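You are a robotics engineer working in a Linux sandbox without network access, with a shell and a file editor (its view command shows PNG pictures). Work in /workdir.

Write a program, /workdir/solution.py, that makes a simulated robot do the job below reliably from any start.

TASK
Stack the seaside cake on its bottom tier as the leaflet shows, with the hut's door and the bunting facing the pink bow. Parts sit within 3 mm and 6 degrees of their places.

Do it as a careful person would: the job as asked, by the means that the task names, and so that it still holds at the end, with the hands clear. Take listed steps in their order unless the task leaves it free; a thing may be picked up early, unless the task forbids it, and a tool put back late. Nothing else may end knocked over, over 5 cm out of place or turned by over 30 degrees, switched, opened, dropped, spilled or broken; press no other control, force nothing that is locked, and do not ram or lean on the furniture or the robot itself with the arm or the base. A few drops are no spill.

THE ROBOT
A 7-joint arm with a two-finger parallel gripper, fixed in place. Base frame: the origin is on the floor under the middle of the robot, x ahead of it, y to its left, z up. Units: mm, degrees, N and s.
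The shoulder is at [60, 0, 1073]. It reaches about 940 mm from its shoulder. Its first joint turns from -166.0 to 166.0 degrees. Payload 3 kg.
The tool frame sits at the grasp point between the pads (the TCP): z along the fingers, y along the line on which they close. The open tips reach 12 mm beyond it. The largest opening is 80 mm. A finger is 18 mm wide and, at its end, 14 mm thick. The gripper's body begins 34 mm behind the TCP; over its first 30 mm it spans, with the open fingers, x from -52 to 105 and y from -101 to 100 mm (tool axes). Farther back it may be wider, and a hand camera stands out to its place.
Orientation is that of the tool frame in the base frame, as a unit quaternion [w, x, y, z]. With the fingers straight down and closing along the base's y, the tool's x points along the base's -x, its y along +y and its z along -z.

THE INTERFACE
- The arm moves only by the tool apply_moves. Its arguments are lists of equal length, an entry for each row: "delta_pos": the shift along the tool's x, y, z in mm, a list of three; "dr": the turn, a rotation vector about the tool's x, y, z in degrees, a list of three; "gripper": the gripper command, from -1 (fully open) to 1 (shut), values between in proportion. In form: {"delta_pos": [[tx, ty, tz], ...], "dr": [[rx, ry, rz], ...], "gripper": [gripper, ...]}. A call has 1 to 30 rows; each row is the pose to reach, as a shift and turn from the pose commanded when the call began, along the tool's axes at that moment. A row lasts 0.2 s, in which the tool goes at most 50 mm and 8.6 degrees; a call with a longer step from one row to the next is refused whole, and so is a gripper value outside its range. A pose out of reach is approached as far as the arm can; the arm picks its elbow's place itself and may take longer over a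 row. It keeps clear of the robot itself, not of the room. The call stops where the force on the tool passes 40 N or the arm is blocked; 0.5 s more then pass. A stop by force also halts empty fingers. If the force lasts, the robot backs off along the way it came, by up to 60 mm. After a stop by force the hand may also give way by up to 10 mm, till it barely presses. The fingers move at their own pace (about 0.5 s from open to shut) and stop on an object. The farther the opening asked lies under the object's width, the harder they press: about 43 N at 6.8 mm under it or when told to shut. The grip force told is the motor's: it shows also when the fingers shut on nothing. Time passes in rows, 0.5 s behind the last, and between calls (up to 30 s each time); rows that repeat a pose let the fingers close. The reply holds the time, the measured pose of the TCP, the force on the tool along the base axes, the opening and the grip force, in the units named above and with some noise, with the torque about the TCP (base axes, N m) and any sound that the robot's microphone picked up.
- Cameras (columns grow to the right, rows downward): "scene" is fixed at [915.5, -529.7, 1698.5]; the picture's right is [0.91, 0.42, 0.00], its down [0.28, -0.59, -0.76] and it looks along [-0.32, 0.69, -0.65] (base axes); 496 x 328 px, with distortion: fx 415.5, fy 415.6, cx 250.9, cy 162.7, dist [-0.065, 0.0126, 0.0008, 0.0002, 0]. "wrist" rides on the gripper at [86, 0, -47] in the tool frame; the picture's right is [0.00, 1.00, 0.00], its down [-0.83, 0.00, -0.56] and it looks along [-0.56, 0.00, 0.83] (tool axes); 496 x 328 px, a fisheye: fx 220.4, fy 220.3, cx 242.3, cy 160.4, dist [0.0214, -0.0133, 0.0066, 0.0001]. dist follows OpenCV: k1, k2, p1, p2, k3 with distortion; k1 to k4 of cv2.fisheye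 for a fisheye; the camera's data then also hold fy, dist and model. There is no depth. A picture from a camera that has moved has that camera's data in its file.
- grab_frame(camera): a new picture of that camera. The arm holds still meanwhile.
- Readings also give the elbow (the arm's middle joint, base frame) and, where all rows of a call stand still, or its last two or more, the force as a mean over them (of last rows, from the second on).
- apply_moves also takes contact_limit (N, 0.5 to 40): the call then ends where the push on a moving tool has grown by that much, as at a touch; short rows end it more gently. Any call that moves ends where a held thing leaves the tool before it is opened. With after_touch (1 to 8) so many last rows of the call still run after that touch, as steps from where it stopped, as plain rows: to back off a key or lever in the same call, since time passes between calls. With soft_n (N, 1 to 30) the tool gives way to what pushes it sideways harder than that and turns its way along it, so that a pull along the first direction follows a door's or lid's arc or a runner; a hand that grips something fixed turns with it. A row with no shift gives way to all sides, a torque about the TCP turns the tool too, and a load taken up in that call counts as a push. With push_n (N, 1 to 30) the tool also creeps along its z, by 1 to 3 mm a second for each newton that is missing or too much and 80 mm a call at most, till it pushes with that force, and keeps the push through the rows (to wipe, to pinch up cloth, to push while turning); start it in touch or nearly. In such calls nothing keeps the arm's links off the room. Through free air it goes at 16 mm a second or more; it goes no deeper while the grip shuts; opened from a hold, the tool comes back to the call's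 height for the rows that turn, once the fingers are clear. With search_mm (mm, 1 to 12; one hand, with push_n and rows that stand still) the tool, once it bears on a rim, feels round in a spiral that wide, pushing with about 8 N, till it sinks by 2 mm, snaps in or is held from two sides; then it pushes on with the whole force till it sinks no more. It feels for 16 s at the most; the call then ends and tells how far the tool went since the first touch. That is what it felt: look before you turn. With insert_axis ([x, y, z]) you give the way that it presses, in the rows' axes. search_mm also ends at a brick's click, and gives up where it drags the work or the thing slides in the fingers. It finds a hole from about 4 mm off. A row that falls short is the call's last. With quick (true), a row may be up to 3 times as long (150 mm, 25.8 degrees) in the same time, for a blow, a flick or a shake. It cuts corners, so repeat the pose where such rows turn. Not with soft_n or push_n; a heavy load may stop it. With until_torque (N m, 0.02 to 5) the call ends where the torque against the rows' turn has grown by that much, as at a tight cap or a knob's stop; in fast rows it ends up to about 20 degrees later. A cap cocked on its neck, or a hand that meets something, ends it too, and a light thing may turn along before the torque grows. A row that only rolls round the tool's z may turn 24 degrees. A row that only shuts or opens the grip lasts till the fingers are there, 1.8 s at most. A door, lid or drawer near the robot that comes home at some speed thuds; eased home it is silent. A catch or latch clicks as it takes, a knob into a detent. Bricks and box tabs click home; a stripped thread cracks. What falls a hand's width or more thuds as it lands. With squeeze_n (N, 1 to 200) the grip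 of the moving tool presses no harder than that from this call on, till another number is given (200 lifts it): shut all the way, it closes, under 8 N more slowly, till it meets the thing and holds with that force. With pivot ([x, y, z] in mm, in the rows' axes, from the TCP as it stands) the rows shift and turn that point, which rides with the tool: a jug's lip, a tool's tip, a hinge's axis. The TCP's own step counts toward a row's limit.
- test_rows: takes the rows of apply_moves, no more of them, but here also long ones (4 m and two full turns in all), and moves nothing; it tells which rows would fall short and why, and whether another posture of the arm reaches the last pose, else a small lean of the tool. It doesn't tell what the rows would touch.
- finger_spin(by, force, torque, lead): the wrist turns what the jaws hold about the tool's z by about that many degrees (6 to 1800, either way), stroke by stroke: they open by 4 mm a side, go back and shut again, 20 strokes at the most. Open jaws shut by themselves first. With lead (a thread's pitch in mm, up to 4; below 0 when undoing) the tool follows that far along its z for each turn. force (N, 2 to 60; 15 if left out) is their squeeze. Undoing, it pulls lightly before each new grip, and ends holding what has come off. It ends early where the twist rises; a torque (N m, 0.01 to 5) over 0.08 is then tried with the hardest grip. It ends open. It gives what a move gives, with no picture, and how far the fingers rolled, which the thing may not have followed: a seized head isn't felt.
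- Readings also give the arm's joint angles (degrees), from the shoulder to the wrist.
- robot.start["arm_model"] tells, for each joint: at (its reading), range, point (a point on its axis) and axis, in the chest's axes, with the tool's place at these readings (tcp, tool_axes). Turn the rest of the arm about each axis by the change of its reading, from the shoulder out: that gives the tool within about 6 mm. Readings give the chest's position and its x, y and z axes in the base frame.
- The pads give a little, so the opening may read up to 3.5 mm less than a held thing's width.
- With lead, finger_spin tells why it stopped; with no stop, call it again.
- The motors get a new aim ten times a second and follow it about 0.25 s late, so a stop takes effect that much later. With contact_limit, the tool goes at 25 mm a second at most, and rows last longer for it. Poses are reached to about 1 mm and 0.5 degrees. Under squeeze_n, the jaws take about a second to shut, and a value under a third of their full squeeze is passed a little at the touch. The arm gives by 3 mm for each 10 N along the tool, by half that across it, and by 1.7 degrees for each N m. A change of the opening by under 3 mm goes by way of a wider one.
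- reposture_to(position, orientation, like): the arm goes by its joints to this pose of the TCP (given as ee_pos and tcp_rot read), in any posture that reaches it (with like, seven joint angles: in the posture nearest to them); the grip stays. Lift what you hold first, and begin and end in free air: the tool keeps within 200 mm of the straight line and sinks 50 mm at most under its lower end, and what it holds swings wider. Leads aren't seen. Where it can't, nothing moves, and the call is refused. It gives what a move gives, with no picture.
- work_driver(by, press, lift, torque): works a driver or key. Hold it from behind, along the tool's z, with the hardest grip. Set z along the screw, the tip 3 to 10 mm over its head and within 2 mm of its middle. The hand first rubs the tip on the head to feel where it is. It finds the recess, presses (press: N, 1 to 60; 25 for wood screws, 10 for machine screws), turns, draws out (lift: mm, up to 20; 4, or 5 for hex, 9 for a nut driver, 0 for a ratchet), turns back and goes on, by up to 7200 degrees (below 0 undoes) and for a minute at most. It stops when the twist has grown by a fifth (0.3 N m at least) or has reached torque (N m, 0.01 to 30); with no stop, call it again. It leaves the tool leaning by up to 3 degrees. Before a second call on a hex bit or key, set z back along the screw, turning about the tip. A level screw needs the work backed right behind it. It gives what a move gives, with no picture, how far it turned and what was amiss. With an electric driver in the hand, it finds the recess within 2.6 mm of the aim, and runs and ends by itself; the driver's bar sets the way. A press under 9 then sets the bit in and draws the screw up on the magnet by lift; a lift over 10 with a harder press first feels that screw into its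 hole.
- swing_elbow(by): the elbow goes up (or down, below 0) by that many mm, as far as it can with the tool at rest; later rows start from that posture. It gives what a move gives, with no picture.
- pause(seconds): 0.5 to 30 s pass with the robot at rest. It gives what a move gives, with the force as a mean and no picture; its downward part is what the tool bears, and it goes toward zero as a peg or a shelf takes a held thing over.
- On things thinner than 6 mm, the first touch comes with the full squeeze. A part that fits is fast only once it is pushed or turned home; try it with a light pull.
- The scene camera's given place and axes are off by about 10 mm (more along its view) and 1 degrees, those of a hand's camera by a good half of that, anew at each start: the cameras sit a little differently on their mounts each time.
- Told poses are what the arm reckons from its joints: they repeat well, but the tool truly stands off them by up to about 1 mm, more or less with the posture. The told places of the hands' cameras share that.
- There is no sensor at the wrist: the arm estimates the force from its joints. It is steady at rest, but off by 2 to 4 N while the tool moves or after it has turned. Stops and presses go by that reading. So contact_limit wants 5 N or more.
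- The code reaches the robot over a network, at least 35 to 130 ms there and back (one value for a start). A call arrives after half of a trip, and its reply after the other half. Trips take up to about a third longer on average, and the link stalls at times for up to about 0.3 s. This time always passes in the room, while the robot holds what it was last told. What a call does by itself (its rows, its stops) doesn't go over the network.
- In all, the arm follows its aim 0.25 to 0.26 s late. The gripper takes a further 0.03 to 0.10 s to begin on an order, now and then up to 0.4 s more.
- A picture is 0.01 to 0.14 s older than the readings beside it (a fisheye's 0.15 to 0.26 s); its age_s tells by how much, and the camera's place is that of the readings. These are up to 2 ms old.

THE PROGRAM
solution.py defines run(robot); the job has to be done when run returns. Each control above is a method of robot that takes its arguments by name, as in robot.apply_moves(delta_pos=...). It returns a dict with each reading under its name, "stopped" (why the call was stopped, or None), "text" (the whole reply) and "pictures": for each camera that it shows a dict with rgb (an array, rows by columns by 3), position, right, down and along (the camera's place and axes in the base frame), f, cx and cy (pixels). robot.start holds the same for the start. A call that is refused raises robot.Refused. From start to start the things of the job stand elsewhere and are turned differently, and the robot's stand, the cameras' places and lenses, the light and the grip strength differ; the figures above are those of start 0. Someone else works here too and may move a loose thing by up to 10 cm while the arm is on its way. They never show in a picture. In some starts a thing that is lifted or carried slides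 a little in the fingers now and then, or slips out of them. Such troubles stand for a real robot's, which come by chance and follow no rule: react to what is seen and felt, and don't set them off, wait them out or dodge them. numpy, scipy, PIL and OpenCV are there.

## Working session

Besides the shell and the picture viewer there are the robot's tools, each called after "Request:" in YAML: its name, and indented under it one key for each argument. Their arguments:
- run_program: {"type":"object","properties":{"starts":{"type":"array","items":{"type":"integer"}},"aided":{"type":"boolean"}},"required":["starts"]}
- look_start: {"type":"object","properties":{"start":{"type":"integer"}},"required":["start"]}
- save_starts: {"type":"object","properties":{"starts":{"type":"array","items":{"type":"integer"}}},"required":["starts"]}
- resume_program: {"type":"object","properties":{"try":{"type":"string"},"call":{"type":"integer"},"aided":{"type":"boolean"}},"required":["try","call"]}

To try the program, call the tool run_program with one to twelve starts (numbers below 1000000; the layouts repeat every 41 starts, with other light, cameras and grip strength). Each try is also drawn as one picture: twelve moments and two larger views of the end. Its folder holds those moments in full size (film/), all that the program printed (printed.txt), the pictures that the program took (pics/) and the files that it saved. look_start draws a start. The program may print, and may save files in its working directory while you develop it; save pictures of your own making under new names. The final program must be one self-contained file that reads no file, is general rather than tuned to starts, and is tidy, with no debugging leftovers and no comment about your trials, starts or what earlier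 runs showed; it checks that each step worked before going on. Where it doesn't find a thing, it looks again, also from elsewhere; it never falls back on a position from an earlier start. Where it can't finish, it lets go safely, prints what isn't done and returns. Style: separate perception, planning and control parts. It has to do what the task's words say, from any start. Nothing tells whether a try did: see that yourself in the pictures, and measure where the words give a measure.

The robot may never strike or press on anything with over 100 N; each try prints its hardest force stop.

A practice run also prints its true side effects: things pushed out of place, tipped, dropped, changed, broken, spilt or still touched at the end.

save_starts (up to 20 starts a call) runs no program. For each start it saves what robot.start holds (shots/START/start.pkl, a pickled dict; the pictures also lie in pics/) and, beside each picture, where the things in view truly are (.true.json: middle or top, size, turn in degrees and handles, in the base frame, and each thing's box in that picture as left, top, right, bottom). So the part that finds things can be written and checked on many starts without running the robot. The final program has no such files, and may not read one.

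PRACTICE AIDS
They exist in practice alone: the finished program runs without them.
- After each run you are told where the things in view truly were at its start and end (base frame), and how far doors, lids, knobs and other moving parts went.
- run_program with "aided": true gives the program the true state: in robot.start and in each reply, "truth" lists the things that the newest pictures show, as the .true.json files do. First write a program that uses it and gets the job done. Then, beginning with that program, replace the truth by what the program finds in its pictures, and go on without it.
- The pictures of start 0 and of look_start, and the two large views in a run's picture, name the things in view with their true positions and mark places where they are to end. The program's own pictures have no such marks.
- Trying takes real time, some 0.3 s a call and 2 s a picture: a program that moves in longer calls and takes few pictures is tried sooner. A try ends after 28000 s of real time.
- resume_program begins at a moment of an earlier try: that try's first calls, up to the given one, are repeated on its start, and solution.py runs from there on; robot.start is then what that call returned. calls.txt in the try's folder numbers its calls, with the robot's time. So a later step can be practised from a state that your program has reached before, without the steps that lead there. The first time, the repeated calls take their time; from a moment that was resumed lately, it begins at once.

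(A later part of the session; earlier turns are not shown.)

```bash
cd /workdir && cat src/a_geom.py src/b_shapes.py src/c_things.py
```

```text
"""Stacks the seaside cake as its leaflet shows: hut, ball, four pillars, separator plate, top tier, bunting arch.

Perception fits models of the things to the hand camera's pictures. Planning picks grips and routes that keep clear
of what was seen. Control seats each part by touch, checks it by sight, and looks again after any setback.
"""
import itertools
from collections import Counter
from contextlib import suppress
from dataclasses import dataclass, field

import cv2
import numpy as np
from scipy.optimize import least_squares
from scipy.spatial import ConvexHull
from scipy.spatial.transform import Rotation

# ----------------------------------------------------------------------------
# Geometry (poses are 4 x 4 matrices; mm and degrees)
# ----------------------------------------------------------------------------

X, Y, Z = np.eye(3)


def shift(x=0.0, y=0.0, z=0.0):
    pose = np.eye(4)
    pose[:3, 3] = x, y, z
    return pose


def turn(axis, degrees=1.0):
    pose = np.eye(4)
    pose[:3, :3] = Rotation.from_rotvec(np.asarray(axis, float) * degrees, degrees=True).as_matrix()
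    return pose


def nudge(six):
    """The pose made of a shift (first three) and a rotation vector (last three)."""
    return shift(*six[:3]) @ turn(six[3:])


def nudges(sixes):
    poses = np.tile(np.eye(4), (len(sixes), 1, 1))
    poses[:, :3, :3], poses[:, :3, 3] = Rotation.from_rotvec(sixes[:, 3:], degrees=True).as_matrix(), sixes[:, :3]
    return poses


def swing(start, end):
    """The shortest turn that takes one direction to another."""
    return turn(unit(np.cross(start, end)), angle_between(start, end))


def difference(a, b):
    """The nudge that takes pose a to pose b, in the axes of a."""
    step = inverse(a) @ b
    return np.r_[step[:3, 3], Rotation.from_matrix(step[:3, :3]).as_rotvec(degrees=True)]


def inverse(pose):
    return np.linalg.inv(pose)


def carry(pose, points):
    """Points moved by a pose, or by each of a stack of poses."""
    return points @ np.swapaxes(pose[..., :3, :3], -1, -2) + pose[..., None, :3, 3]


def unit(vectors):
    return vectors / (np.linalg.norm(vectors, axis=-1, keepdims=True) + 1e-12)


def heading(vector):
    return np.degrees(np.arctan2(vector[1], vector[0]))


def angle_between(a, b):
    return np.degrees(np.arccos(np.clip(np.sum(unit(a) * unit(b), axis=-1), -1, 1)))


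def wrap(degrees, period=360.0):
    return (degrees + period / 2) % period - period / 2


def tool_pose(position, azimuth, lean=0.0):
    """Fingers pointing down, leant towards the azimuth; the camera rides on the opposite side."""
    return shift(*position) @ turn(Z, azimuth) @ turn(Y, 180 - lean)


def nearest_turn(pose, like, period):
    """The pose, turned about its own z by whole periods so that it points most nearly like another."""
    spin = heading(pose[:3, :3].T @ like[:3, 0])
    return pose @ turn(Z, spin - wrap(spin, period))

# ----------------------------------------------------------------------------
# Models: every thing is a union of convex solids, with marks drawn on them
# ----------------------------------------------------------------------------

# log(red / green) and log(blue / green) in white light, how far blur may fade them, and their spread
COLOURS = {
    "white": (0.0, 0.0, 1.0, 0.035), "table": (-0.17, -0.025, 0.85, 0.035), "sky": (-0.22, 0.11, 0.75, 0.035),
    "lime": (-0.3, -0.9, 0.4, 0.06), "pink": (0.57, 0.38, 0.25, 0.05), "blue": (-0.58, 0.19, 0.45, 0.05),
    "red": (0.85, -0.1, 0.25, 0.05), "yellow": (0.1, -1.25, 0.3, 0.06), "wood": (0.14, -0.22, 0.75, 0.035),
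    "foam": (0.04, -0.16, 0.8, 0.03),
}
COLOUR_INDEX = {name: i for i, name in enumerate(COLOURS)}


def circle(radius, centre, sides=32, u=X, v=Y):
    angles = np.linspace(0, 2 * np.pi, sides, endpoint=False)[:, None]
    return np.asarray(centre) + radius * (np.cos(angles) * u + np.sin(angles) * v)


def lathe(profile, x=0.0, y=0.0, sides=32):
    """Corners of an upright turned solid with this (radius, height) profile."""
    return np.vstack([circle(radius, (x, y, z), sides) for radius, z in profile])


def box(xs, ys, zs):
    return np.array(list(itertools.product(xs, ys, zs)), float)


def prism(outline, ys):
    """Corners of an (x, z) outline drawn out along y."""
    return np.array([(x, y, z) for x, z in outline for y in ys], float)


def sphere(radius, centre, longitudes=range(0, 360, 30), rings=7):
    down, around = np.meshgrid(np.linspace(0, np.pi, rings), np.radians(list(longitudes)))
    rays = np.stack([np.sin(down) * np.cos(around), np.sin(down) * np.sin(around), np.cos(down)], -1)
    return np.asarray(centre) + radius * rays.reshape(-1, 3)


def spread_out(points, count):
    """Picks points so that each is as far as can be from those before it."""
    picks, gaps = [], np.full(len(points), np.inf)
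    for _ in range(count):
        picks.append(gaps.argmax())
        gaps = np.minimum(gaps, np.sum((points - points[picks[-1]]) ** 2, axis=1))
    return picks


class Solid:
    def __init__(self, corners, colour="white", weight=1.0):
        """The weight is how much the solid's edges count when it is fitted to a picture."""
        self.hull = ConvexHull(corners)
        self.planes = np.unique(self.hull.equations.round(5) + 0.0, axis=0)
        self.corners = corners[self.hull.vertices]
        self.centre = (self.corners.min(0) + self.corners.max(0)) / 2
        self.radius = np.linalg.norm(self.corners - self.centre, axis=1).max()
        self.colour, self.weight = COLOUR_INDEX[colour], weight

    def edges(self):
        """Each edge's ends and the normals of the two faces that meet in it."""
        normals = self.hull.equations[:, :3]
        for i, (triangle, neighbours) in enumerate(zip(self.hull.simplices, self.hull.neighbors)):
            for k, j in enumerate(neighbours):
                if j > i and normals[i] @ normals[j] < 0.99999:
                    yield *self.hull.points[np.delete(triangle, k)], normals[i], normals[j], self.weight

    def distance(self, points):
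        """A lower bound of the distance to the solid, negative inside."""
        return (points @ self.planes[:, :3].T + self.planes[:, 3]).max(-1)

    def hits(self, eye, rays):
        """How far from the eye each ray enters the solid; infinite for those that pass it."""
        depths = np.full(len(rays), np.inf)
        towards = self.centre - eye
        near = np.flatnonzero(np.maximum(rays @ towards, 0) ** 2 >= towards @ towards - self.radius ** 2)
        if len(near):
            slope = rays[near] @ self.planes[:, :3].T + 1e-9
            crossing = -(self.planes[:, :3] @ eye + self.planes[:, 3] + 0.15) / slope
            enter, leave = np.where(slope < 0, crossing, 0).max(1), np.where(slope > 0, crossing, np.inf).min(1)
            depths[near] = np.where(enter < leave, enter, np.inf)
        return depths


@dataclass
class Mark:
    """A closed line on a face: the rim of a hole, or a painted patch."""
    outline: np.ndarray
    normal: np.ndarray
    weight: float = 1.0
    colour: str = ""

    def edges(self):
        for a, b in zip(self.outline, np.roll(self.outline, -1, axis=0)):
            yield a, b, self.normal, self.normal, self.weight


class Shape:
    """Solids and marks, sampled along their edges and over their surface."""

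    def __init__(self, solids, marks=(), step=1.5):
        self.solids, self.marks, self.step = solids, marks, step
        self.corners = np.vstack([solid.corners for solid in solids])
        self.corners = self.corners[ConvexHull(self.corners).vertices]
        self.centre = (self.corners.min(0) + self.corners.max(0)) / 2
        self.radius = np.linalg.norm(self.corners - self.centre, axis=1).max()
        self._sample_edges()
        self._sample_surface()

    def distance(self, points):
        return np.min([solid.distance(points) for solid in self.solids], axis=0)

    def _sample_edges(self):
        rows = []
        for source in [*self.solids, *self.marks]:
            for a, b, first, second, weight in source.edges():
                length = np.linalg.norm(b - a)
                count = max(1, round(length / self.step))
                rows += [np.r_[a + (b - a) * (k + 0.5) / count, unit(b - a), first, second,
                               weight * length / count / self.step, isinstance(source, Mark)] for k in range(count)]
        rows = np.array(rows)
        rows = rows[(self.distance(rows[:, :3]) > -0.15) & (rows[:, 12] > 0)]
        self.edge_points, self.tangents, self.first, self.second = np.split(rows[:, :12], 4, axis=1)
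        self.edge_weights, self.drawn = rows[:, 12], rows[:, 13] > 0
        self.sharp = self.drawn | (np.sum(self.first * self.second, axis=1) < 0.8)

    def _sample_surface(self, count=400):
        random = np.random.default_rng(0)
        faces = np.vstack([solid.hull.points[solid.hull.simplices] for solid in self.solids])
        normals = np.vstack([solid.hull.equations[:, :3] for solid in self.solids])
        colours = np.concatenate([[solid.colour] * len(solid.hull.simplices) for solid in self.solids])
        areas = np.linalg.norm(np.cross(faces[:, 1] - faces[:, 0], faces[:, 2] - faces[:, 0]), axis=1)
        picks = random.choice(len(faces), 10 * count, p=areas / areas.sum())
        points = np.einsum("nk,nkd->nd", random.dirichlet(np.ones(3), len(picks)), faces[picks])
        bare = np.flatnonzero(self.distance(points + 0.3 * normals[picks]) > 0.1)
        bare = bare[spread_out((points + 0.04 * self.radius * normals[picks])[bare], count)]
        self.skin, self.skin_normals, self.skin_colours = points[bare], normals[picks[bare]], colours[picks[bare]]
        for mark in self.marks:
            if mark.colour:
                near = (self.skin > mark.outline.min(0) - 0.7 * np.abs(mark.normal)).all(1) \
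                    & (self.skin < mark.outline.max(0) + 0.7 * np.abs(mark.normal)).all(1)
                self.skin_colours[near] = COLOUR_INDEX[mark.colour]


def upright_patch(xs, zs, y):
    return np.array([(xs[0], y, zs[0]), (xs[1], y, zs[0]), (xs[1], y, zs[1]), (xs[0], y, zs[1])], float)


def cake(radius, bottom, top, fillet, sides):
    arc = [(radius - fillet * (1 - np.cos(a)), top - fillet * (1 - np.sin(a))) for a in np.radians([0, 30, 60, 90])]
    return lathe([(radius, bottom), *arc], sides=sides)


# Each thing has its origin under its middle and its front towards -y.
TIER_TOP = 80.0
PILLAR_HOLES = [(38, 38), (-38, 38), (-38, -38), (38, -38)]
BALL_HOLE = (69, 0)
BALL_MIDDLE = 30.8


def tier_shape():
    holes = [Mark(circle(9, (x, y, TIER_TOP)), Z, 3) for x, y in PILLAR_HOLES]
    holes.append(Mark(turn(Z, 45)[:3, :3].dot(circle(7.35, (0, 0, TIER_TOP), 4).T).T, Z, 3))
    holes.append(Mark(circle(3, (*BALL_HOLE, TIER_TOP), 16), Z, 6))
    return Shape([Solid(cake(90, 8, TIER_TOP, 5, 72), weight=0.3),
                  Solid(lathe([(109.5, 0), (109.5, 8)], sides=72), weight=0.3)], holes, step=2)


def hut_shape():
    solids = [Solid(prism([(-18, 16), (18, 16), (18, 50.9), (0, 66.8), (-18, 50.9)], (-16, 16)), "pink"),
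              Solid(box((-4.7, 4.7), (-4.7, 4.7), (0, 16)))]
    marks = [Mark(upright_patch((-7.2, 7.2), (16, 42), -16.5), -Y, 1, "blue"),
             Mark(circle(4.2, (0, -16.5, 52.5), 16, X, Z), -Y, 1, "yellow")]
    for side in (-1, 1):
        roof = [(0, 70.5), (22.4 * side, 50.8), (20.6 * side, 48.7), (0, 66.8)]
        solids.append(Solid(prism(roof, (-18.1, 18.1)), "lime"))
        marks.append(Mark(upright_patch((7.7 * side, 12.9 * side), (16, 50.9), -16), -Y, 0.5, "white"))
    return Shape(solids, marks)


def ball_shape():
    stripes = [Solid(sphere(14.1, (0, 0, BALL_MIDDLE), np.linspace(45 * k, 45 * k + 45, 4), 13), colour)
               for k, colour in enumerate(["red", "white", "yellow", "white"] * 2)]
    return Shape([*stripes, Solid(lathe([(1.6, 0), (2.6, 1.5), (2.6, 17.7)], sides=16))])


def pillar_shape():
    collar = [(9.6 + 3.5 * np.cos(a), 41.7 + 4.3 * np.sin(a)) for a in np.radians(np.arange(-90, 91, 22.5))]
    return Shape([Solid(lathe([(7.2, 0), (8.7, 2), (8.7, 37.4)])), Solid(lathe(collar, sides=24), weight=0.5),
                  Solid(lathe([(9.6, 46), (9.6, 104.4)]), weight=0.6), Solid(lathe([(12.5, 104.4), (12.5, 115.5)]))],
                 [Mark(circle(5.3, (0, 0, 115.5), 24), Z, 2)])


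def plate_shape():
    angles = np.linspace(0, 2 * np.pi, 128, endpoint=False)[:, None]
    rim = circle(70.4 + 2.6 * np.abs(np.cos(8 * angles)), (0, 0, 0), 128)
    solids = [Solid(lathe([(70.4, 9), (70.4, 13.5)], sides=48), weight=0),
              Solid(lathe([(6, 13.5), (6, 42), (1.5, 47)], sides=24))]
    solids += [Solid(lathe([(5, 0), (5, 9)], x, y, 12), weight=0) for x, y in PILLAR_HOLES]
    return Shape(solids, [Mark(rim + 13.5 * Z, Z), Mark(rim + 9 * Z, Z, 0.3)], step=2)


def top_tier_shape():
    tower = np.linspace((12, 62.2), (10.1, 96.3), 5)
    solids = [Solid(lathe(tower[k:k + 2], sides=24), "white" if k % 2 else "red") for k in range(4)]
    solids += [Solid(cake(50, 0, 62.2, 6, 48), "sky", 0.7), Solid(lathe([(13, 96.3), (13, 99.3)], sides=24), "red"),
               Solid(lathe([(7.2, 99.3), (7.2, 106.3)], sides=16), "yellow", 0.5),
               Solid(lathe([(9.1, 106.3), (0, 112)], sides=16), "red")]
    return Shape(solids, [Mark(circle(2.6, (x, 0, 62.2), 16), Z, 5) for x in (-34, 34)])


def arch_shape():
    solids = [Solid(box((-34, 34), (-2.25, 2.25), (92.4, 99.9)), "wood")]
    for x in (-34, 34):
        solids += [Solid(lathe([(2.4, 2), (2.4, 102)], x, sides=16), "wood"), Solid(sphere(4, (x, 0, 105.2)), "pink"),
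                   Solid(lathe([(1.2, 0), (2.4, 2), (1, 10)], x, sides=16), "wood", 6)]
    flag = np.array([(-5.65, 92.4), (5.65, 92.4), (5.65, 79.6), (0, 72.2), (-5.65, 79.6)])
    solids += [Solid(prism(flag + (x, 0), (-0.4, 0.4)), colour, 0.5)
               for x, colour in zip(range(-24, 25, 12), ["yellow", "blue", "pink", "blue", "yellow"])]
    return Shape(solids)


def leaflet_shape():
    page = prism([(-96.5, 0), (54, 265.5), (56, 265.5), (-94.5, 0)], (-210, 210))[:, [1, 0, 2]]
    return Shape([Solid(page), Solid(page + 2 * Y, "wood", weight=0)], step=8)


FINGER = Shape([Solid(box((-10, 10), (0, 15), (-13, 13))),
                Solid(np.vstack([box((-10, 10), (2, 20), (-8,)), box((-12, 12), (14, 42), (-34,))]))], step=5)


@dataclass
class Grip:
    """The tool's pose in a part's frame, the part's width there, and how unwelcome that hold is."""
    pose: np.ndarray
    width: float
    cost: float


def grips(point, width, azimuths, leans, cost=0.0, short=0.0, frame=np.eye(4)):
    """Holds round a point of a part; short keeps the fingers back by that much."""
    return [Grip(frame @ tool_pose(point, azimuth, lean) @ shift(z=-short), width, cost)
            for azimuth in azimuths for lean in leans]


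def either_way(first, last):
    return [sign * lean for sign in (-1, 1) for lean in range(first, last + 1, 6)]


def tip_grips(x, z, width, cost):
    """Holds on a flat part that reach its middle plane with just the lowest corner of the fingertips."""
    return [grip for lean in either_way(42, 138) for grip in
            grips((x, 0, z), width, (90, 270), (lean,), cost, short=12 + 9 / abs(np.tan(np.radians(lean))))]


def tilted(degrees, rolls):
    """What points up in a part's frame when it lies tilted that far, on each of these sides."""
    return [(turn(Z, roll) @ turn(Y, degrees))[:3, 2] for roll in rolls]


ALL_ROUND = range(0, 360, 15)
ANY_LEAN = range(-90, 91, 6)


@dataclass(eq=False)
class Kind:
    name: str
    shape: Shape
    period: float = 360.0  # the turn about its z after which it fits its place again
    peg: float = 0.0  # how deep it sinks into its place
    grips: list = field(default_factory=list)
    lying: list = field(default_factory=list)
    wobble: float = 3.0  # how far its tilt may differ from that of the nearest way to rest
    sockets: list = field(default_factory=list)  # the kinds that it bears, and where


HUT = Kind("beach hut", hut_shape(), 360, 16,
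           grips((0, 0, 42), 32, (0, 180), ANY_LEAN) + grips((0, 0, 50.8), 44, (90, 270), ANY_LEAN, cost=4)
           + grips((0, 0, 58), 35, (0, 180), ANY_LEAN, cost=4)
           + grips((0, 0, 29), 36, (90, 270), either_way(54, 90), short=6)
           + grips((0, 0, 4), 9.4, range(0, 360, 90), either_way(90, 132), cost=6, short=3),
           tilted(83, (0, 180)) + tilted(86, (90, 270)) + tilted(138.7, (0, 180)))
BALL = Kind("beach ball", ball_shape(), 15, 18, grips((0, 0, BALL_MIDDLE), 28, ALL_ROUND, ANY_LEAN, short=5)
            + grips((0, 0, BALL_MIDDLE), 28, ALL_ROUND, ANY_LEAN, cost=4, short=7.5),
            tilted(70, range(0, 180, 30)) + tilted(100, range(0, 180, 45)), wobble=15)
PILLAR = Kind("cake pillar", pillar_shape(), 15, 38, grips((0, 0, 109), 25, ALL_ROUND, ANY_LEAN)
              + grips((0, 0, 109), 25, (0, 180), ANY_LEAN, cost=1, short=7)
              + grips((0, 0, 74), 19.2, (0, 180), either_way(60, 120), cost=3, short=6)
              + grips((0, 0, 18), 17.4, (0, 180), either_way(78, 132), cost=6, short=6), tilted(90.5, (0,)))
ARCH = Kind("bunting arch", arch_shape(), 180, 20, grips((0, 0, 97), 4, (0, 180), range(-30, 31, 6)),
            tilted(89, (90, 270)))
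TOP_TIER = Kind("top tier", top_tier_shape(), 180, 33.5, grips((0, 0, 83), 21.5, ALL_ROUND, range(-66, 67, 6))
                + grips((-31, 0, 0), 62, (90, 270), range(-48, 49, 6), cost=6, short=36, frame=turn(Y, 90)),
                tilted(90, (0,)), sockets=[(ARCH, shift(z=62.2 - ARCH.peg))])
PLATE = Kind("separator plate", plate_shape(), 22.5, 9, grips((0, 0, 32), 12, ALL_ROUND, range(-42, 43, 6))
             + grips((0, 0, 37), 12, ALL_ROUND, (-48, -42, -36), cost=5, short=6),
             sockets=[(TOP_TIER, shift(z=13.5))])
TIER = Kind("bottom tier", tier_shape(),
            sockets=[(HUT, shift(z=TIER_TOP - HUT.peg)), (BALL, shift(*BALL_HOLE, TIER_TOP - BALL.peg)),
                     *[(PILLAR, shift(x, y, TIER_TOP - PILLAR.peg)) for x, y in PILLAR_HOLES], (PLATE, shift(z=148.3))])
FOAM = Kind("foam block", Shape([Solid(box((-75, 75), (-65, 65), (0, 24.5)), "foam")], step=4), 180,
            sockets=[(ARCH, turn(Z, side) @ shift(y=38.3, z=4)) for side in (0, 180)])
RACK = Kind("pillar block", Shape([Solid(box((-58, 58), (-58, 58), (0, 30.5)), "wood")], step=4), 90,
            sockets=[(PILLAR, shift(x, y, 4)) for x in (-32, 32) for y in (-32, 32)])
LEAFLET = Kind("leaflet", leaflet_shape())
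PARTS = (HUT, BALL, PILLAR, PLATE, TOP_TIER, ARCH)
ROUND = (BALL, PILLAR, PLATE, TOP_TIER)
ARCH_PLAY = 2.3  # how far the arch can lean either way in its holes
FALLEN_ARCH_GRIPS = (tip_grips(0, 76, 72.8, 0) + tip_grips(0, 45, 72.8, 3) + tip_grips(0, 20, 72.8, 6)
                     + [grip for x in (-34, 34) for z in (20, 50) for grip in tip_grips(x, z, 4.8, 12)])


def nearest_rest(kind, pose):
    """What would point up in the part's frame if it settled from this pose on a level surface."""
    ups = [Z] + [turn(Z, roll)[:3, :3] @ up for up in kind.lying for roll in range(0, 360, 3 if kind in ROUND else 360)]
    return max(ups, key=lambda up: up @ pose[2, :3])


@dataclass(eq=False)
class Thing:
    kind: Kind
    pose: np.ndarray = None  # None while it isn't known

    @property
    def middle(self):
        return carry(self.pose, self.kind.shape.centre[None])[0]

    @property
    def tilt(self):
        return angle_between(self.pose[:3, 2], Z)

    @property
    def flat(self):
        """Whether it lies so low that the fingertips must graze the table to get at it."""
        return self.kind is ARCH and self.tilt > 45
```

```bash
cd /workdir && cat src/d_view.py
```

```text
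# ----------------------------------------------------------------------------
# Perception: pictures, and shapes fitted to them
# ----------------------------------------------------------------------------

class Optics:
    """What has been learnt about the hand camera: its true seat and its colour cast."""

    def __init__(self):
        self.correction = np.eye(4)
        self.cast = np.zeros(2)


class View:
    """A hand camera's picture, with the tool's pose and opening when it was taken."""

    def __init__(self, picture, tool, opening, optics):
        self.tool, self.opening, self.optics = tool, opening, optics
        self.told = shift(*picture["position"])
        axes = np.stack([picture["right"], picture["down"], picture["along"]], axis=1)
        self.told[:3, :3] = Rotation.from_matrix(axes).as_matrix()
        self.focal = np.array([picture["f"], picture["fy"]])
        self.middle = np.array([picture["cx"], picture["cy"]])
        self.dist = np.array(picture["dist"], float)
        rgb = picture["rgb"].astype(np.float32)
        red, green, blue = cv2.split(rgb)
        self.tones = cv2.merge([(red + green + blue) / 3, 0.7 * (red - green), 0.7 * (blue - green)])
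        logs = np.log(cv2.GaussianBlur(rgb, (0, 0), 0.8) + 6)
        self.chroma = logs[..., [0, 2]] - logs[..., [1]]
        self.usable = self._usable()

    @property
    def pose(self):
        return self.told @ self.optics.correction

    @property
    def eye(self):
        return self.pose[:3, 3]

    def _usable(self):
        """Pixels inside the lens's image circle."""
        rows, columns = np.indices(self.tones.shape[:2])
        inside = np.hypot(columns - self.middle[0], rows - self.middle[1]) < 0.95 * self.tones.shape[1] / 2
        return cv2.erode(inside.astype(np.float32), np.ones((5, 5)), borderValue=0)

    def project(self, points, camera=None):
        camera = self.pose if camera is None else camera
        local = (points - camera[:3, 3]) @ camera[:3, :3]
        off = np.hypot(local[..., 0], local[..., 1]) + 1e-9
        angle = np.minimum(np.arctan2(off, local[..., 2]), 1.5)
        bent = angle * np.polyval(np.r_[self.dist[::-1], 1], angle ** 2)
        return self.middle + self.focal * local[..., :2] * (bent / off)[..., None]

    def rays(self, pixels):
        plane = (pixels - self.middle) / self.focal
        bent = np.linalg.norm(plane, axis=-1, keepdims=True) + 1e-9
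        angle = bent
        for _ in range(4):
            angle = bent / np.polyval(np.r_[self.dist[::-1], 1], angle ** 2)
        return np.concatenate([plane / bent * np.sin(angle), np.cos(angle)], -1) @ self.pose[:3, :3].T

    def on_plane(self, pixels, height):
        """Where the pixels' rays meet a level plane; rays that hardly fall are left out."""
        rays = self.rays(pixels)
        rays = rays[rays[:, 2] < -0.25]
        return self.eye + rays * (height - self.eye[2]) / rays[:, 2:]

    def colours(self):
        """For each pixel, the logarithm of the chance of each of COLOURS."""
        chroma, chances = (self.chroma - self.optics.cast).astype(np.float32), []
        for *pure, faded, spread in COLOURS.values():
            pure = np.float32(pure)
            share = np.clip(chroma @ pure / (pure @ pure + 1e-6), faded, 1)
            gaps = cv2.magnitude(chroma[..., 0] - share * pure[0], chroma[..., 1] - share * pure[1]) / spread
            chances.append(1 / (1 + gaps ** 2 / 4) ** 2)
        chances = np.stack(chances, -1)
        return np.log(chances / chances.sum(-1, keepdims=True) + 0.06)

    def index(self, pixels):
        height, width = self.usable.shape
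        whole = np.rint(pixels).astype(int)
        return np.clip(whole[..., 1], 0, height - 1), np.clip(whole[..., 0], 0, width - 1)

    def cast_rays(self, rays, screens):
        """How far the rays go till they meet the fingers or the (shape, pose) screens, and the colours they meet."""
        depths, colours = np.full(len(rays), np.inf), np.full(len(rays), -1)
        fingers = [(FINGER, self.tool @ turn(Z, side) @ shift(y=self.opening / 2)) for side in (0, 180)]
        for shape, pose in [*fingers, *screens]:
            eye, local = (self.eye - pose[:3, 3]) @ pose[:3, :3], rays @ pose[:3, :3]
            for solid in shape.solids:
                hits = solid.hits(eye, local)
                colours[hits < depths] = solid.colour
                depths = np.minimum(depths, hits)
        return depths, colours

    def sees(self, points, screens):
        """Which points are in the picture and not hidden."""
        depths, _ = self.cast_rays(unit(points - self.eye), screens)
        in_picture = self.usable[self.index(self.project(points))] > 0
        return in_picture & (depths > np.linalg.norm(points - self.eye, axis=1) - 0.5)


class Outline:
    """The edges that a shape should show in a view, and the picture's edges across each of them."""

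    def __init__(self, shape, pose, view, screens, reach, drawn_only=False):
        self.view = view
        rays = unit(shape.edge_points - carry(inverse(pose), view.eye[None]))
        first, second = np.sum(rays * shape.first, axis=1), np.sum(rays * shape.second, axis=1)
        shown = (first * second < 0) | (shape.sharp & (np.minimum(first, second) < -0.1))
        shown = np.flatnonzero(shown & shape.drawn if drawn_only else shown)
        shown = shown[view.sees(carry(pose, shape.edge_points[shown]), [(shape, pose), *screens])]
        tangents = np.where(shape.sharp[:, None], shape.tangents, unit(np.cross(shape.first + shape.second, rays)))
        self.points = shape.edge_points[shown]
        self.pixels = view.project(carry(pose, self.points))
        along = view.project(carry(pose, self.points + 0.1 * tangents[shown])) - self.pixels
        self.weights = shape.edge_weights[shown] * np.minimum(np.linalg.norm(along, axis=1) * 10 * shape.step / 3, 1)
        self.normals = unit(along) @ np.array([[0, 1], [-1, 0]])
        facing = shape.first * np.abs(second)[:, None] + shape.second * np.abs(first)[:, None]
        outside = view.project(carry(pose, self.points + 0.1 * facing[shown])) - self.pixels
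        self.outwards = np.sign(np.sum(outside * self.normals, axis=1)) * (first * second < 0)[shown]
        if len(shown):
            self._find_edges(unit(along), reach)

    def _find_edges(self, along, reach):
        steps = np.arange(-reach - 2, reach + 2.1, 0.5)
        line = self.pixels[:, None] + steps[:, None] * self.normals[:, None]
        profile = sum(cv2.remap(self.view.tones, (line + side * along[:, None]).astype(np.float32), None,
                                cv2.INTER_LINEAR, borderMode=cv2.BORDER_REPLICATE) for side in (-1, 0, 1)) / 3
        slope = (profile[:, 3:-1] - profile[:, 1:-3] + profile[:, 4:] - profile[:, :-4]) / 3
        size = np.linalg.norm(slope, axis=2)
        before, here, after = size[:, :-2], size[:, 1:-1], size[:, 2:]
        peak = (here > before) & (here >= after)
        self.offsets = steps[3:-3] + 0.25 * (before - after) / np.minimum(before - 2 * here + after, -1e-6) * peak
        floor = 2.5 + 0.025 * profile[:, 3:-3, 0]
        self.strengths = peak * here ** 3 / (here ** 3 + floor ** 3)

    def misses(self, pose):
        """How far across its edge each point has moved at another pose, in pixels."""
        return np.sum((self.view.project(carry(pose, self.points)) - self.pixels) * self.normals, axis=1)

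    def match(self, misses, blur):
        """How well each point sits on an edge, and where that edge is."""
        votes = self.strengths * np.exp(-0.5 * ((self.offsets - misses[:, None]) / blur) ** 2)
        total = votes.sum(1)
        return total, (votes * self.offsets).sum(1) / (total + 1e-9)


def outlines(shape, pose, views, screens, reach, drawn_only=False):
    found = [Outline(shape, pose, view, screens, reach, drawn_only) for view in views]
    return [outline for outline in found if len(outline.points)]


def edge_support(shape, pose, views, screens=(), drawn_only=False):
    """The share of the shape's visible edges that the pictures show in the right place."""
    found = outlines(shape, pose, views, screens, 2, drawn_only)
    hits = sum(line.weights @ np.minimum(line.match(np.zeros(len(line.points)), 0.8)[0], 1) for line in found)
    return hits / (sum(line.weights.sum() for line in found) + 3)


def fit(shape, pose, views, freedom, screens=(), frame=None, blurs=(4, 2.5, 1.5, 1, 0.7)):
    """Moves a shape until its edges lie on those of the pictures.

    freedom: how far it may plausibly be from the given pose, along and about the axes of the frame
    (by default the base's axes at the shape's middle). blurs: the search's width in pixels, stage by stage.
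    """
    frame = shift(*carry(pose, shape.centre[None])[0]) if frame is None else frame
    local, state = inverse(frame) @ pose, np.zeros(7)
    stiffness = np.diag(1 / np.square([*freedom, 0.3]))  # the last unknown: how much the blur swells the outline
    for blur in blurs:
        found = outlines(shape, frame @ nudge(state[:6]) @ local, views, screens, int(2.5 * blur + 1.5))
        for _ in range(3):
            probes = [frame @ nudge(state[:6] + 0.01 * step) @ local for step in np.vstack([np.zeros(6), np.eye(6)])]
            normal, gradient = stiffness.copy(), -stiffness @ state
            for line in found:
                misses, *moved = [line.misses(probe) for probe in probes]
                slopes = np.vstack([(np.array(moved) - misses) / 0.01, line.outwards])
                misses = misses + state[6] * line.outwards
                total, targets = line.match(misses, blur)
                weights = line.weights * total / (total + 0.25) / max(1.0, blur / 2) ** 2
                normal += (slopes * weights) @ slopes.T
                gradient += (slopes * weights) @ (targets - misses)
            state = state + np.linalg.solve(normal, gradient)
    return frame @ nudge(state[:6]) @ local
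```

```bash
cd /workdir && cat src/e_search.py
```

```text
def tier_from_holes(view):
    """The bottom tier's pose, but for quarter turns, from its four holes round a fifth; None if it isn't shown."""
    grey = view.tones[..., 0]
    dark = (grey < 0.68 * cv2.morphologyEx(grey, cv2.MORPH_CLOSE, np.ones((35, 35)))) & (view.usable > 0)
    _, _, stats, middles = cv2.connectedComponentsWithStats(dark.astype(np.uint8))
    width, height, area = stats[:, 2:].T
    spots = view.on_plane(middles[(area >= 4) & (area < 900) & (area > 0.45 * width * height)], view.eye[2] - 1)
    spots = (spots - view.eye) @ (1, 1j, 0)
    spread, found = np.hypot(*PILLAR_HOLES[0]), []
    for centre, corner in itertools.permutations(spots, 2):
        arm = corner - centre
        if 100 < spread / abs(arm) < 650 and 0 <= np.angle(arm) < 1.7:
            gaps = np.abs(centre + arm * 1j ** np.arange(4)[:, None] - spots)
            if gaps.min(1).max() < 0.15 * abs(arm):
                corners = spots[gaps.argmin(1)]
                centre, arm = corners.mean(), np.mean(corners / 1j ** np.arange(4))
                top = view.eye + np.array([centre.real, centre.imag, -1]) * spread / abs(arm)
                pose = shift(*top - TIER_TOP * Z) @ turn(Z, np.angle(arm, deg=True) - 45)
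                pose = fit(TIER.shape, pose, [view], (5, 5, 10, 2, 2, 3), blurs=(2.5, 1.5, 1, 0.7))
                found.append((edge_support(TIER.shape, pose, [view]), pose))
    support, pose = max(found, key=lambda pair: pair[0], default=(0, None))
    return pose if support > 0.45 else None


def tier_front(views, pose):
    """The tier's pose turned by quarters so that the ball's hole and the pink bow are where they belong."""
    def signs(turned):
        hole = carry(turned, np.vstack([[*BALL_HOLE, TIER_TOP], circle(7, (*BALL_HOLE, TIER_TOP), 8)]))
        bow, total = carry(turned, box(range(-20, 21, 4), (-93,), range(10, 31, 4))), 0
        for view in views:
            if view.sees(hole, []).all():
                grey = view.tones[view.index(view.project(hole))][:, 0]
                total += 1 - grey[0] / np.median(grey[1:])
            seen = bow[view.sees(bow, [(TIER.shape, turned)])]
            total += np.sum(view.colours()[view.index(view.project(seen))][:, COLOUR_INDEX["pink"]] > -1) / len(bow)
        return total

    return max((pose @ turn(Z, angle) for angle in (0, 90, 180, 270)), key=signs)


def calibrate(views, sightings):
    """Finds the camera's true seat from sightings of the tier; returns the tier's pose and the scatter in pixels."""
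    holes = np.array([(x, y, TIER_TOP) for x, y in [(0, 0), *PILLAR_HOLES]])
    first = shift(*sightings[0][:3, 3]) @ turn(Z, heading(sightings[0][:3, 0]))
    pixels = [view.project(carry(nearest_turn(pose, first, 90), holes)) for view, pose in zip(views, sightings)]

    def tier_at(state):
        return first @ shift(*state[6:9]) @ turn(Z, state[9])

    def misses(state):
        points = carry(tier_at(state), holes)
        rows = [view.project(points, view.told @ nudge(state[:6])) - seen for view, seen in zip(views, pixels)]
        return np.r_[np.ravel(rows), 0.3 * state[:6] / (6, 6, 10, 0.6, 0.6, 0.6)]

    result = least_squares(misses, np.zeros(10), loss="soft_l1", f_scale=0.5)
    views[0].optics.correction = nudge(result.x[:6])
    return tier_at(result.x), result.fun[:-6].std()


def colour_cast(views, sightings):
    """The hue that the white icing has in the pictures."""
    icing = [view.chroma[view.index(view.project(carry(pose, circle(25, TIER_TOP * Z))))]
             for view, pose in zip(views, sightings)]
    return np.median(np.vstack(icing), axis=0)


def table_outline(views, tier):
    """The outline of the table top that the tier stands on."""
    ticks = np.arange(-1200, 1201, 15)
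    places = box(ticks, ticks, (0,)) + tier[:3, 3]
    votes = np.zeros(len(places))
    for view in views:
        pixels = view.index(view.project(places))
        votes += (view.colours()[pixels][:, COLOUR_INDEX["table"]] > -0.5) * view.usable[pixels]
    mask = cv2.morphologyEx((votes > 0).astype(np.uint8).reshape(len(ticks), -1), cv2.MORPH_OPEN, np.ones((3, 3)))
    labels = cv2.connectedComponents(mask)[1].ravel()
    around = labels[(labels > 0) & (np.linalg.norm(places - tier[:3, 3], axis=1) < 250)]
    return ConvexHull(places[labels == np.bincount(around).argmax(), :2])


class Evidence:
    """How much better each colour would explain each pixel of a view than the table and the known things do."""

    def __init__(self, view, scene, screens):
        self.view = view
        height, width = view.usable.shape
        self.rays = view.rays(box(np.arange(0.5, height, 2), np.arange(0.5, width, 2), (0,))[:, 1::-1])
        depths, colours = view.cast_rays(self.rays, screens)
        bare = np.isinf(depths)
        self.depths = np.where(bare, (scene.table - view.eye[2]) / np.minimum(self.rays[:, 2], -0.01), depths)
        colours[bare & (scene.beyond_table(view.eye + self.rays * self.depths[:, None]) < -5)] = COLOUR_INDEX["table"]
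        colours, trust = (np.kron(a.reshape(height // 2, -1), np.ones((2, 2), a.dtype))
                          for a in (colours, np.where(bare, 1, 0.6)))
        logs = view.colours()
        pale = logs[..., [COLOUR_INDEX[name] for name in ("white", "table", "foam", "wood")]].max(-1)
        known = np.where(colours < 0, pale, np.take_along_axis(logs, colours[..., None], -1)[..., 0])
        gains = (logs - known[..., None]) * view.usable[..., None]
        self.gains = np.where(gains > 0, gains * trust[..., None], gains * (colours >= 0)[..., None])

    def rate(self, shape, poses, count):
        """For each pose: the gain over the shape's silhouette, the gain left over just round it, and its size."""
        points, colours = carry(poses, shape.skin[:count]), shape.skin_colours[:count]
        distances = np.linalg.norm(points - self.view.eye, axis=-1)
        normals = shape.skin_normals[:count] @ np.swapaxes(poses[:, :3, :3], 1, 2)
        pixels, middles = self.view.project(points), self.view.project(carry(poses, shape.centre[None]))
        rows, columns = self.view.index(pixels)
        shown = distances < self.depths[rows // 2 * (self.gains.shape[1] // 2) + columns // 2] + 8
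        areas = np.maximum(np.sum(normals * (self.view.eye - points), -1) / distances, 0) * (400 / distances) ** 2
        areas *= shown * self.view.usable[rows, columns]
        inner = self.gains[rows, columns, colours]
        outer = self.gains[(*self.view.index(middles + 1.3 * (pixels - middles)), colours)]
        beyond = 1.3 ** 2 * np.maximum(outer, 0) - np.maximum(inner, 0)
        return np.mean(areas * inner, 1), np.mean(areas * beyond, 1), areas.mean(1)

    def spots(self, colour, heights, random):
        """Places at these heights over what is known, drawn where that colour is unexplained."""
        gains = cv2.blur(self.gains[::2, ::2, colour], (2, 2)).ravel()
        chances = np.maximum(gains - 1, 0) ** 2 * (self.rays[:, 2] < -0.25) + 1e-9
        picks = random.choice(len(chances), len(heights), p=chances / chances.sum())
        return self.view.eye + self.rays[picks] * (self.depths[picks] + heights / self.rays[picks, 2])[:, None]


def likeness(shape, poses, evidence, count=400):
    """For each pose, how much of the views the shape explains there, and how well its colours agree."""
    gains, beyond, sizes = np.sum([each.rate(shape, poses, count) for each in evidence], axis=0)
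    gains = gains - np.maximum(beyond, 0)
    return gains, gains / (sizes + 0.03)


def dropped(shape, poses, relief, sunk=0.0):
    """The poses, each raised or lowered until the shape rests on what is under it, or has sunk that far into it."""
    points = carry(poses, np.vstack([shape.corners[::len(shape.corners) // 60 + 1], shape.skin[:60]]))
    floors = points[..., 2].min(1, keepdims=True)
    gaps = relief.gaps(points) + np.maximum(floors + sunk - points[..., 2], 0)
    poses = poses.copy()
    poses[:, 2, 3] -= np.minimum(gaps.min(1), floors[:, 0] - relief.table)
    return poses


def guesses(shape, up, evidence, count, random):
    """Poses with that side up, each of which puts some vivid point of the shape on a pixel of its colour."""
    rest = swing(up, Z)
    upper = shape.skin_normals @ up > -0.3
    vivid = upper & (shape.skin_colours != COLOUR_INDEX["white"])
    picks = random.choice(np.flatnonzero(vivid if vivid.mean() > 0.1 else upper), count)
    poses = nudges(np.outer(random.uniform(0, 360, count), np.r_[0, 0, 0, Z])) @ rest
    anchors = np.einsum("nij,nj->ni", poses[:, :3, :3], shape.skin[picks])
    heights = anchors[:, 2] - carry(rest, shape.corners)[:, 2].min()
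    sources = random.integers(len(evidence), size=count)
    for source, colour in set(zip(sources, shape.skin_colours[picks])):
        these = (sources == source) & (shape.skin_colours[picks] == colour)
        poses[these, :3, 3] = evidence[source].spots(colour, heights[these], random) - anchors[these]
    return poses


def climb(shape, poses, evidence, relief, sunk, tilt, random):
    """Slides, turns and tilts resting poses at random, keeping what explains the views better; the best come first."""
    for scale, count in zip(np.geomspace(1, 0.1, 9), np.geomspace(100, 400, 9).astype(int)):
        steps = random.normal(0, scale, (len(poses), 12, 6)) * (shape.radius / 4, shape.radius / 4, 0, tilt, tilt, 25)
        steps[:, 0] = 0
        middles = nudges(np.c_[carry(poses, shape.centre[None])[:, 0], np.zeros((len(poses), 3))])[:, None]
        trials = middles @ nudges(steps.reshape(-1, 6)).reshape(-1, 12, 4, 4) @ inverse(middles) @ poses[:, None]
        trials = dropped(shape, trials.reshape(-1, 4, 4), relief, sunk)
        gains = likeness(shape, trials, evidence, count)[0].reshape(-1, 12)
        poses = trials.reshape(-1, 12, 4, 4)[np.arange(len(poses)), gains.argmax(1)]
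        poses = poses[np.argsort(-gains.max(1))[:max(3, len(poses) * 3 // 4)]]
    return poses


def search(kind, evidence, relief, askew):
    """Poses at which the kind's colours best explain the views: as it rests on a level surface, or else askew."""
    random, shape, found = np.random.default_rng(0), kind.shape, []
    rests = [([Z], 0), ([Z], kind.peg), (kind.lying, 0)] if kind.peg else [([Z], 0)]
    if askew:
        rolls = (0,) if kind in ROUND else range(0, 360, 60)
        rests = [([up for tilt in range(first, first + 60, 15) for up in tilted(tilt, rolls)], 0)
                 for first in (10, 70, 130)]
    for ups, sunk in rests:
        starts = []
        for up in ups:
            poses = dropped(shape, guesses(shape, up, evidence, 1500 // min(len(ups), 5), random), relief, sunk)
            starts.extend(poses[np.argsort(-likeness(shape, poses, evidence, 80)[0])[:max(16 // len(ups), 5)]])
        if starts:
            found.extend(climb(shape, np.array(starts), evidence, relief, sunk, 15 * askew, random)[:3])
    return found


def pillars_on_icing(tier, views, relief):
    """Poses of a pillar lying on the white tier, where colour tells nothing: both its sides run along edges."""
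    ticks, heights = np.arange(-84, 85, 3), np.linspace(4, 112, 19)
    radii = np.interp(heights, (36, 40, 47, 103, 105), (8.7, 13, 9.6, 9.6, 12.5))[:, None]
    middles = carry(tier, box(ticks, ticks, (TIER_TOP + 13,)))
    middles = middles[np.abs(relief.gaps(middles) - 13) < 3]
    greys = [np.log(cv2.GaussianBlur(view.tones[..., 0], (0, 0), 0.8) + 6) for view in views]
    slopes = [(cv2.Sobel(grey, -1, 1, 0) + 1j * cv2.Sobel(grey, -1, 0, 1)) * view.usable
              for grey, view in zip(greys, views)]
    found = []
    for angle in range(0, 360, 4):
        pose = turn(Z, angle) @ turn(Y, 90) @ shift(z=-PILLAR.shape.centre[2])
        axis, scores = middles[:, None] + carry(pose, heights[:, None] * Z), 0
        for view, slope in zip(views, slopes):
            aside = unit(np.cross(middles - view.eye, pose[:3, 2]))[:, None]
            for side in (-1, 1):
                pixels = view.project(axis + side * radii * aside)
                edges = slope[view.index(pixels)] / (unit(pixels[:, -1:] - pixels[:, :1]) @ (1, 1j))[:, [0]]
                across = np.maximum(np.abs(edges.imag) - np.abs(edges.real), 0)
                scores += np.sqrt(np.mean(across ** 2 / (across ** 2 + 0.06), axis=1))
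        scores = scores * (relief.gaps(axis, 4).min(1) > 0)
        found.append((scores.max(), shift(*middles[scores.argmax()]) @ pose))
    return [pose for _, pose in sorted(found, key=lambda pair: -pair[0])[:4]]


def best_turn(shape, pose, views, screens, turns):
    """The pose turned about its own z so that the marks on the shape match best."""
    return max((pose @ turn(Z, angle) for angle in turns),
               key=lambda turned: edge_support(shape, turned, views, screens, drawn_only=True))


class Scene:
    """What is known of the table and the things on it."""

    def __init__(self, tier_pose, outline):
        self.tier = Thing(TIER, tier_pose)
        self.table, self.outline = tier_pose[2, 3], outline
        self.things = [self.tier]

    def all(self, kind):
        return [thing for thing in self.things if thing.kind is kind]

    def present(self, *without):
        return [thing for thing in self.things if thing.pose is not None and thing not in without]

    def screens(self, *without):
        return [(thing.kind.shape, thing.pose) for thing in self.present(*without)]

    def relief(self, *without):
        return Relief(self.table, self.present(*without))

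    def beyond_table(self, points):
        return (points[:, :2] @ self.outline.equations[:, :2].T + self.outline.equations[:, 2]).max(1)

    def support(self, thing, views, pose=None):
        return edge_support(thing.kind.shape, thing.pose if pose is None else pose, views, self.screens(thing))

    def shown(self, thing, views):
        """How much of the thing's edges the views ought to show."""
        return sum(line.weights.sum() for line in outlines(thing.kind.shape, thing.pose, views, self.screens(thing), 2))

    def fitted(self, thing, views, freedom, pose=None, **options):
        pose = thing.pose if pose is None else pose
        return fit(thing.kind.shape, pose, views, freedom, self.screens(thing), **options)

    def leant(self, arch, views, pose):
        """The arch's pose, leant in its holes as the views show it."""
        return max((pose @ turn(X, lean) for lean in np.linspace(-ARCH_PLAY, ARCH_PLAY, 5)),
                   key=lambda leant: self.support(arch, views, leant))

    def refined(self, thing, views, pose):
        """The pose fitted as closely as the way in which the thing rests allows."""
        kind, blurs = thing.kind, (6, 4, 2.5, 1.5, 1, 0.7)
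        reach = max(5, kind.shape.radius / 12)
        freedom = (reach, reach, 1.5, kind.wobble, kind.wobble, 10)
        if angle_between(pose[:3, 2], Z) < 1 and abs(pose[2, 3] - self.table) < 1.5:
            pose = shift(*pose[:2, 3], self.table) @ turn(Z, heading(pose[:3, 0]))
            freedom = (reach, reach, 0.05, 0.05, 0.05, 10)
        elif angle_between(nearest_rest(kind, pose), pose[2, :3]) > 4:
            freedom = (reach, reach, 4, 12, 12, 10)
        elif kind is ARCH and pose[2, 2] > 0.9:
            pose, freedom = self.leant(thing, views, pose), (2, 2, 1, 1.5, 1.5, 2)
        pose = self.fitted(thing, views, freedom, pose, blurs=blurs)
        if kind in (PLATE, TOP_TIER, TIER):
            pose = best_turn(kind.shape, pose, views, self.screens(thing), np.arange(0, kind.period, 3.75))
            pose = self.fitted(thing, views, freedom, pose, blurs=blurs[2:])
        return pose

    def in_fingers(self, thing, view):
        """The pose of a held thing; it is taken to have slid only where that fits the view clearly better."""
        def score(pose):
            return self.support(thing, [view], pose)

        near = self.fitted(thing, [view], (0.6, 0.8, 0.4, 1, 1, 1.5), frame=view.tool)
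        starts = [(thing.pose, (12, 8, 5, 3))]
        if score(near) < 0.7:
            starts += [(shift(z=rise) @ thing.pose, (3,)) for rise in (-15, -10, -5, 5)]
        if score(near) < 0.55:
            starts += [(view.tool @ turn(Y, angle) @ inverse(view.tool) @ thing.pose, (8, 5, 3))
                       for angle in (-30, -20, -10, 10, 20, 30)]
        far = max((self.fitted(thing, [view], (5, 1, 5, 2, 6, 4), pose, frame=view.tool, blurs=(*wide, 2, 1.5, 1, 0.7))
                   for pose, wide in starts), key=score)
        return far if score(far) > score(near) + 0.08 else near

    def remeasure(self, base, riders, views):
        """Corrects a base's place by a little, if the views bear that out; the things that ride on it go along."""
        blurs = (4, 2.5, 1.5, 1, 0.7) if base is self.tier else (1.5, 1, 0.7)
        pose = self.fitted(base, views, (1, 1, 0.05, 0.02, 0.02, 0.5), blurs=blurs)
        if self.support(base, views, pose) > self.support(base, views) - 0.03:
            motion = pose @ inverse(base.pose)
            for thing in [base, *riders]:
                thing.pose = motion @ thing.pose

    def sockets(self, thing):
        """The free places at which other things could bear the thing."""
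        places = [base.pose @ local for base in self.present()
                  for kind, local in base.kind.sockets if kind is thing.kind]
        return [place for place in places
                if all(np.linalg.norm(other.pose[:3, 3] - place[:3, 3]) > 10 for other in self.present(thing))]

    def _candidates(self, thing, views, evidence):
        """Batches of rough poses for the thing, from the likeliest sort of place to the oddest."""
        def best(poses):
            gains = likeness(kind.shape, np.array(poses), evidence)[0] if poses else np.zeros(0)
            return [poses[i] for i in np.argsort(-gains)[:4]]

        kind, relief = thing.kind, self.relief(thing)
        yield best(self.sockets(thing))
        yield best(search(kind, evidence, relief, askew=False)) + ([] if thing.pose is None else [thing.pose])
        if kind is PILLAR:
            yield pillars_on_icing(self.tier.pose, views, relief)
        if kind in PARTS:
            yield best(search(kind, evidence, relief, askew=True))

    def locate(self, thing, views):
        """Looks for the thing in the views and tells whether it was found; if so, it is given its new pose."""
        evidence, found = [Evidence(view, self, self.screens(thing)) for view in views], []
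        for batch in self._candidates(thing, views, evidence):
            for pose in (self.refined(thing, views, rough) for rough in batch):
                (gain,), (agreement,) = likeness(thing.kind.shape, pose[None], evidence)
                support, on_table = self.support(thing, views, pose), self.beyond_table(pose[None, :3, 3])[0] < 120
                if support > (0.42 if agreement > 0.3 else 0.52) and agreement > -0.1 and on_table:
                    found.append((max(gain, 0.01) * (0.5 + support), support, pose))
            found.sort(key=lambda entry: -entry[0])
            if found and found[0][1] > 0.62:
                break
        if found:
            thing.pose = found[0][2]
        return bool(found)

    def gone_from(self, thing, views):
        """Whether one of the views plainly shows that the thing is no longer where it was."""
        shape = thing.kind.shape
        points, colours = carry(thing.pose, shape.skin[:150]), np.unique(shape.skin_colours)
        for view in views:
            facing = np.sum(shape.skin_normals[:150] @ thing.pose[:3, :3].T * unit(view.eye - points), axis=1) > 0.5
            seen = facing & view.sees(points, self.screens(thing))
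            near = np.linalg.norm(thing.middle - view.eye) < (260 if thing.kind is ARCH else 650)
            if near and seen.sum() > 0.6 * facing.sum():
                logs = view.colours()[view.index(view.project(points[seen]))]
                if np.mean(logs[:, colours].max(1) > -1.2) < 0.4:
                    return True
        return False

    def in_doubt(self, thing, views):
        """Whether the views speak against the thing's being within a few millimetres of its pose."""
        pose = self.fitted(thing, views, (1, 1, 1, 0.5, 0.5, 1), blurs=(2.5, 1.5, 1, 0.7))
        return self.gone_from(thing, views) or (self.shown(thing, views) > 70 and self.support(thing, views, pose) < 0.42)

    def follow_tier(self, riders, views):
        """Finds the bottom tier anew, with the things that ride on it; tells whether it was found."""
        offsets = [inverse(self.tier.pose) @ thing.pose for thing in riders]
        for thing in riders:
            thing.pose = None
        found = self.locate(self.tier, views)
        self.tier.pose = tier_front(views, self.tier.pose) if found else self.tier.pose
        for thing, offset in zip(riders, offsets):
            thing.pose = self.tier.pose @ offset
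        return found
```

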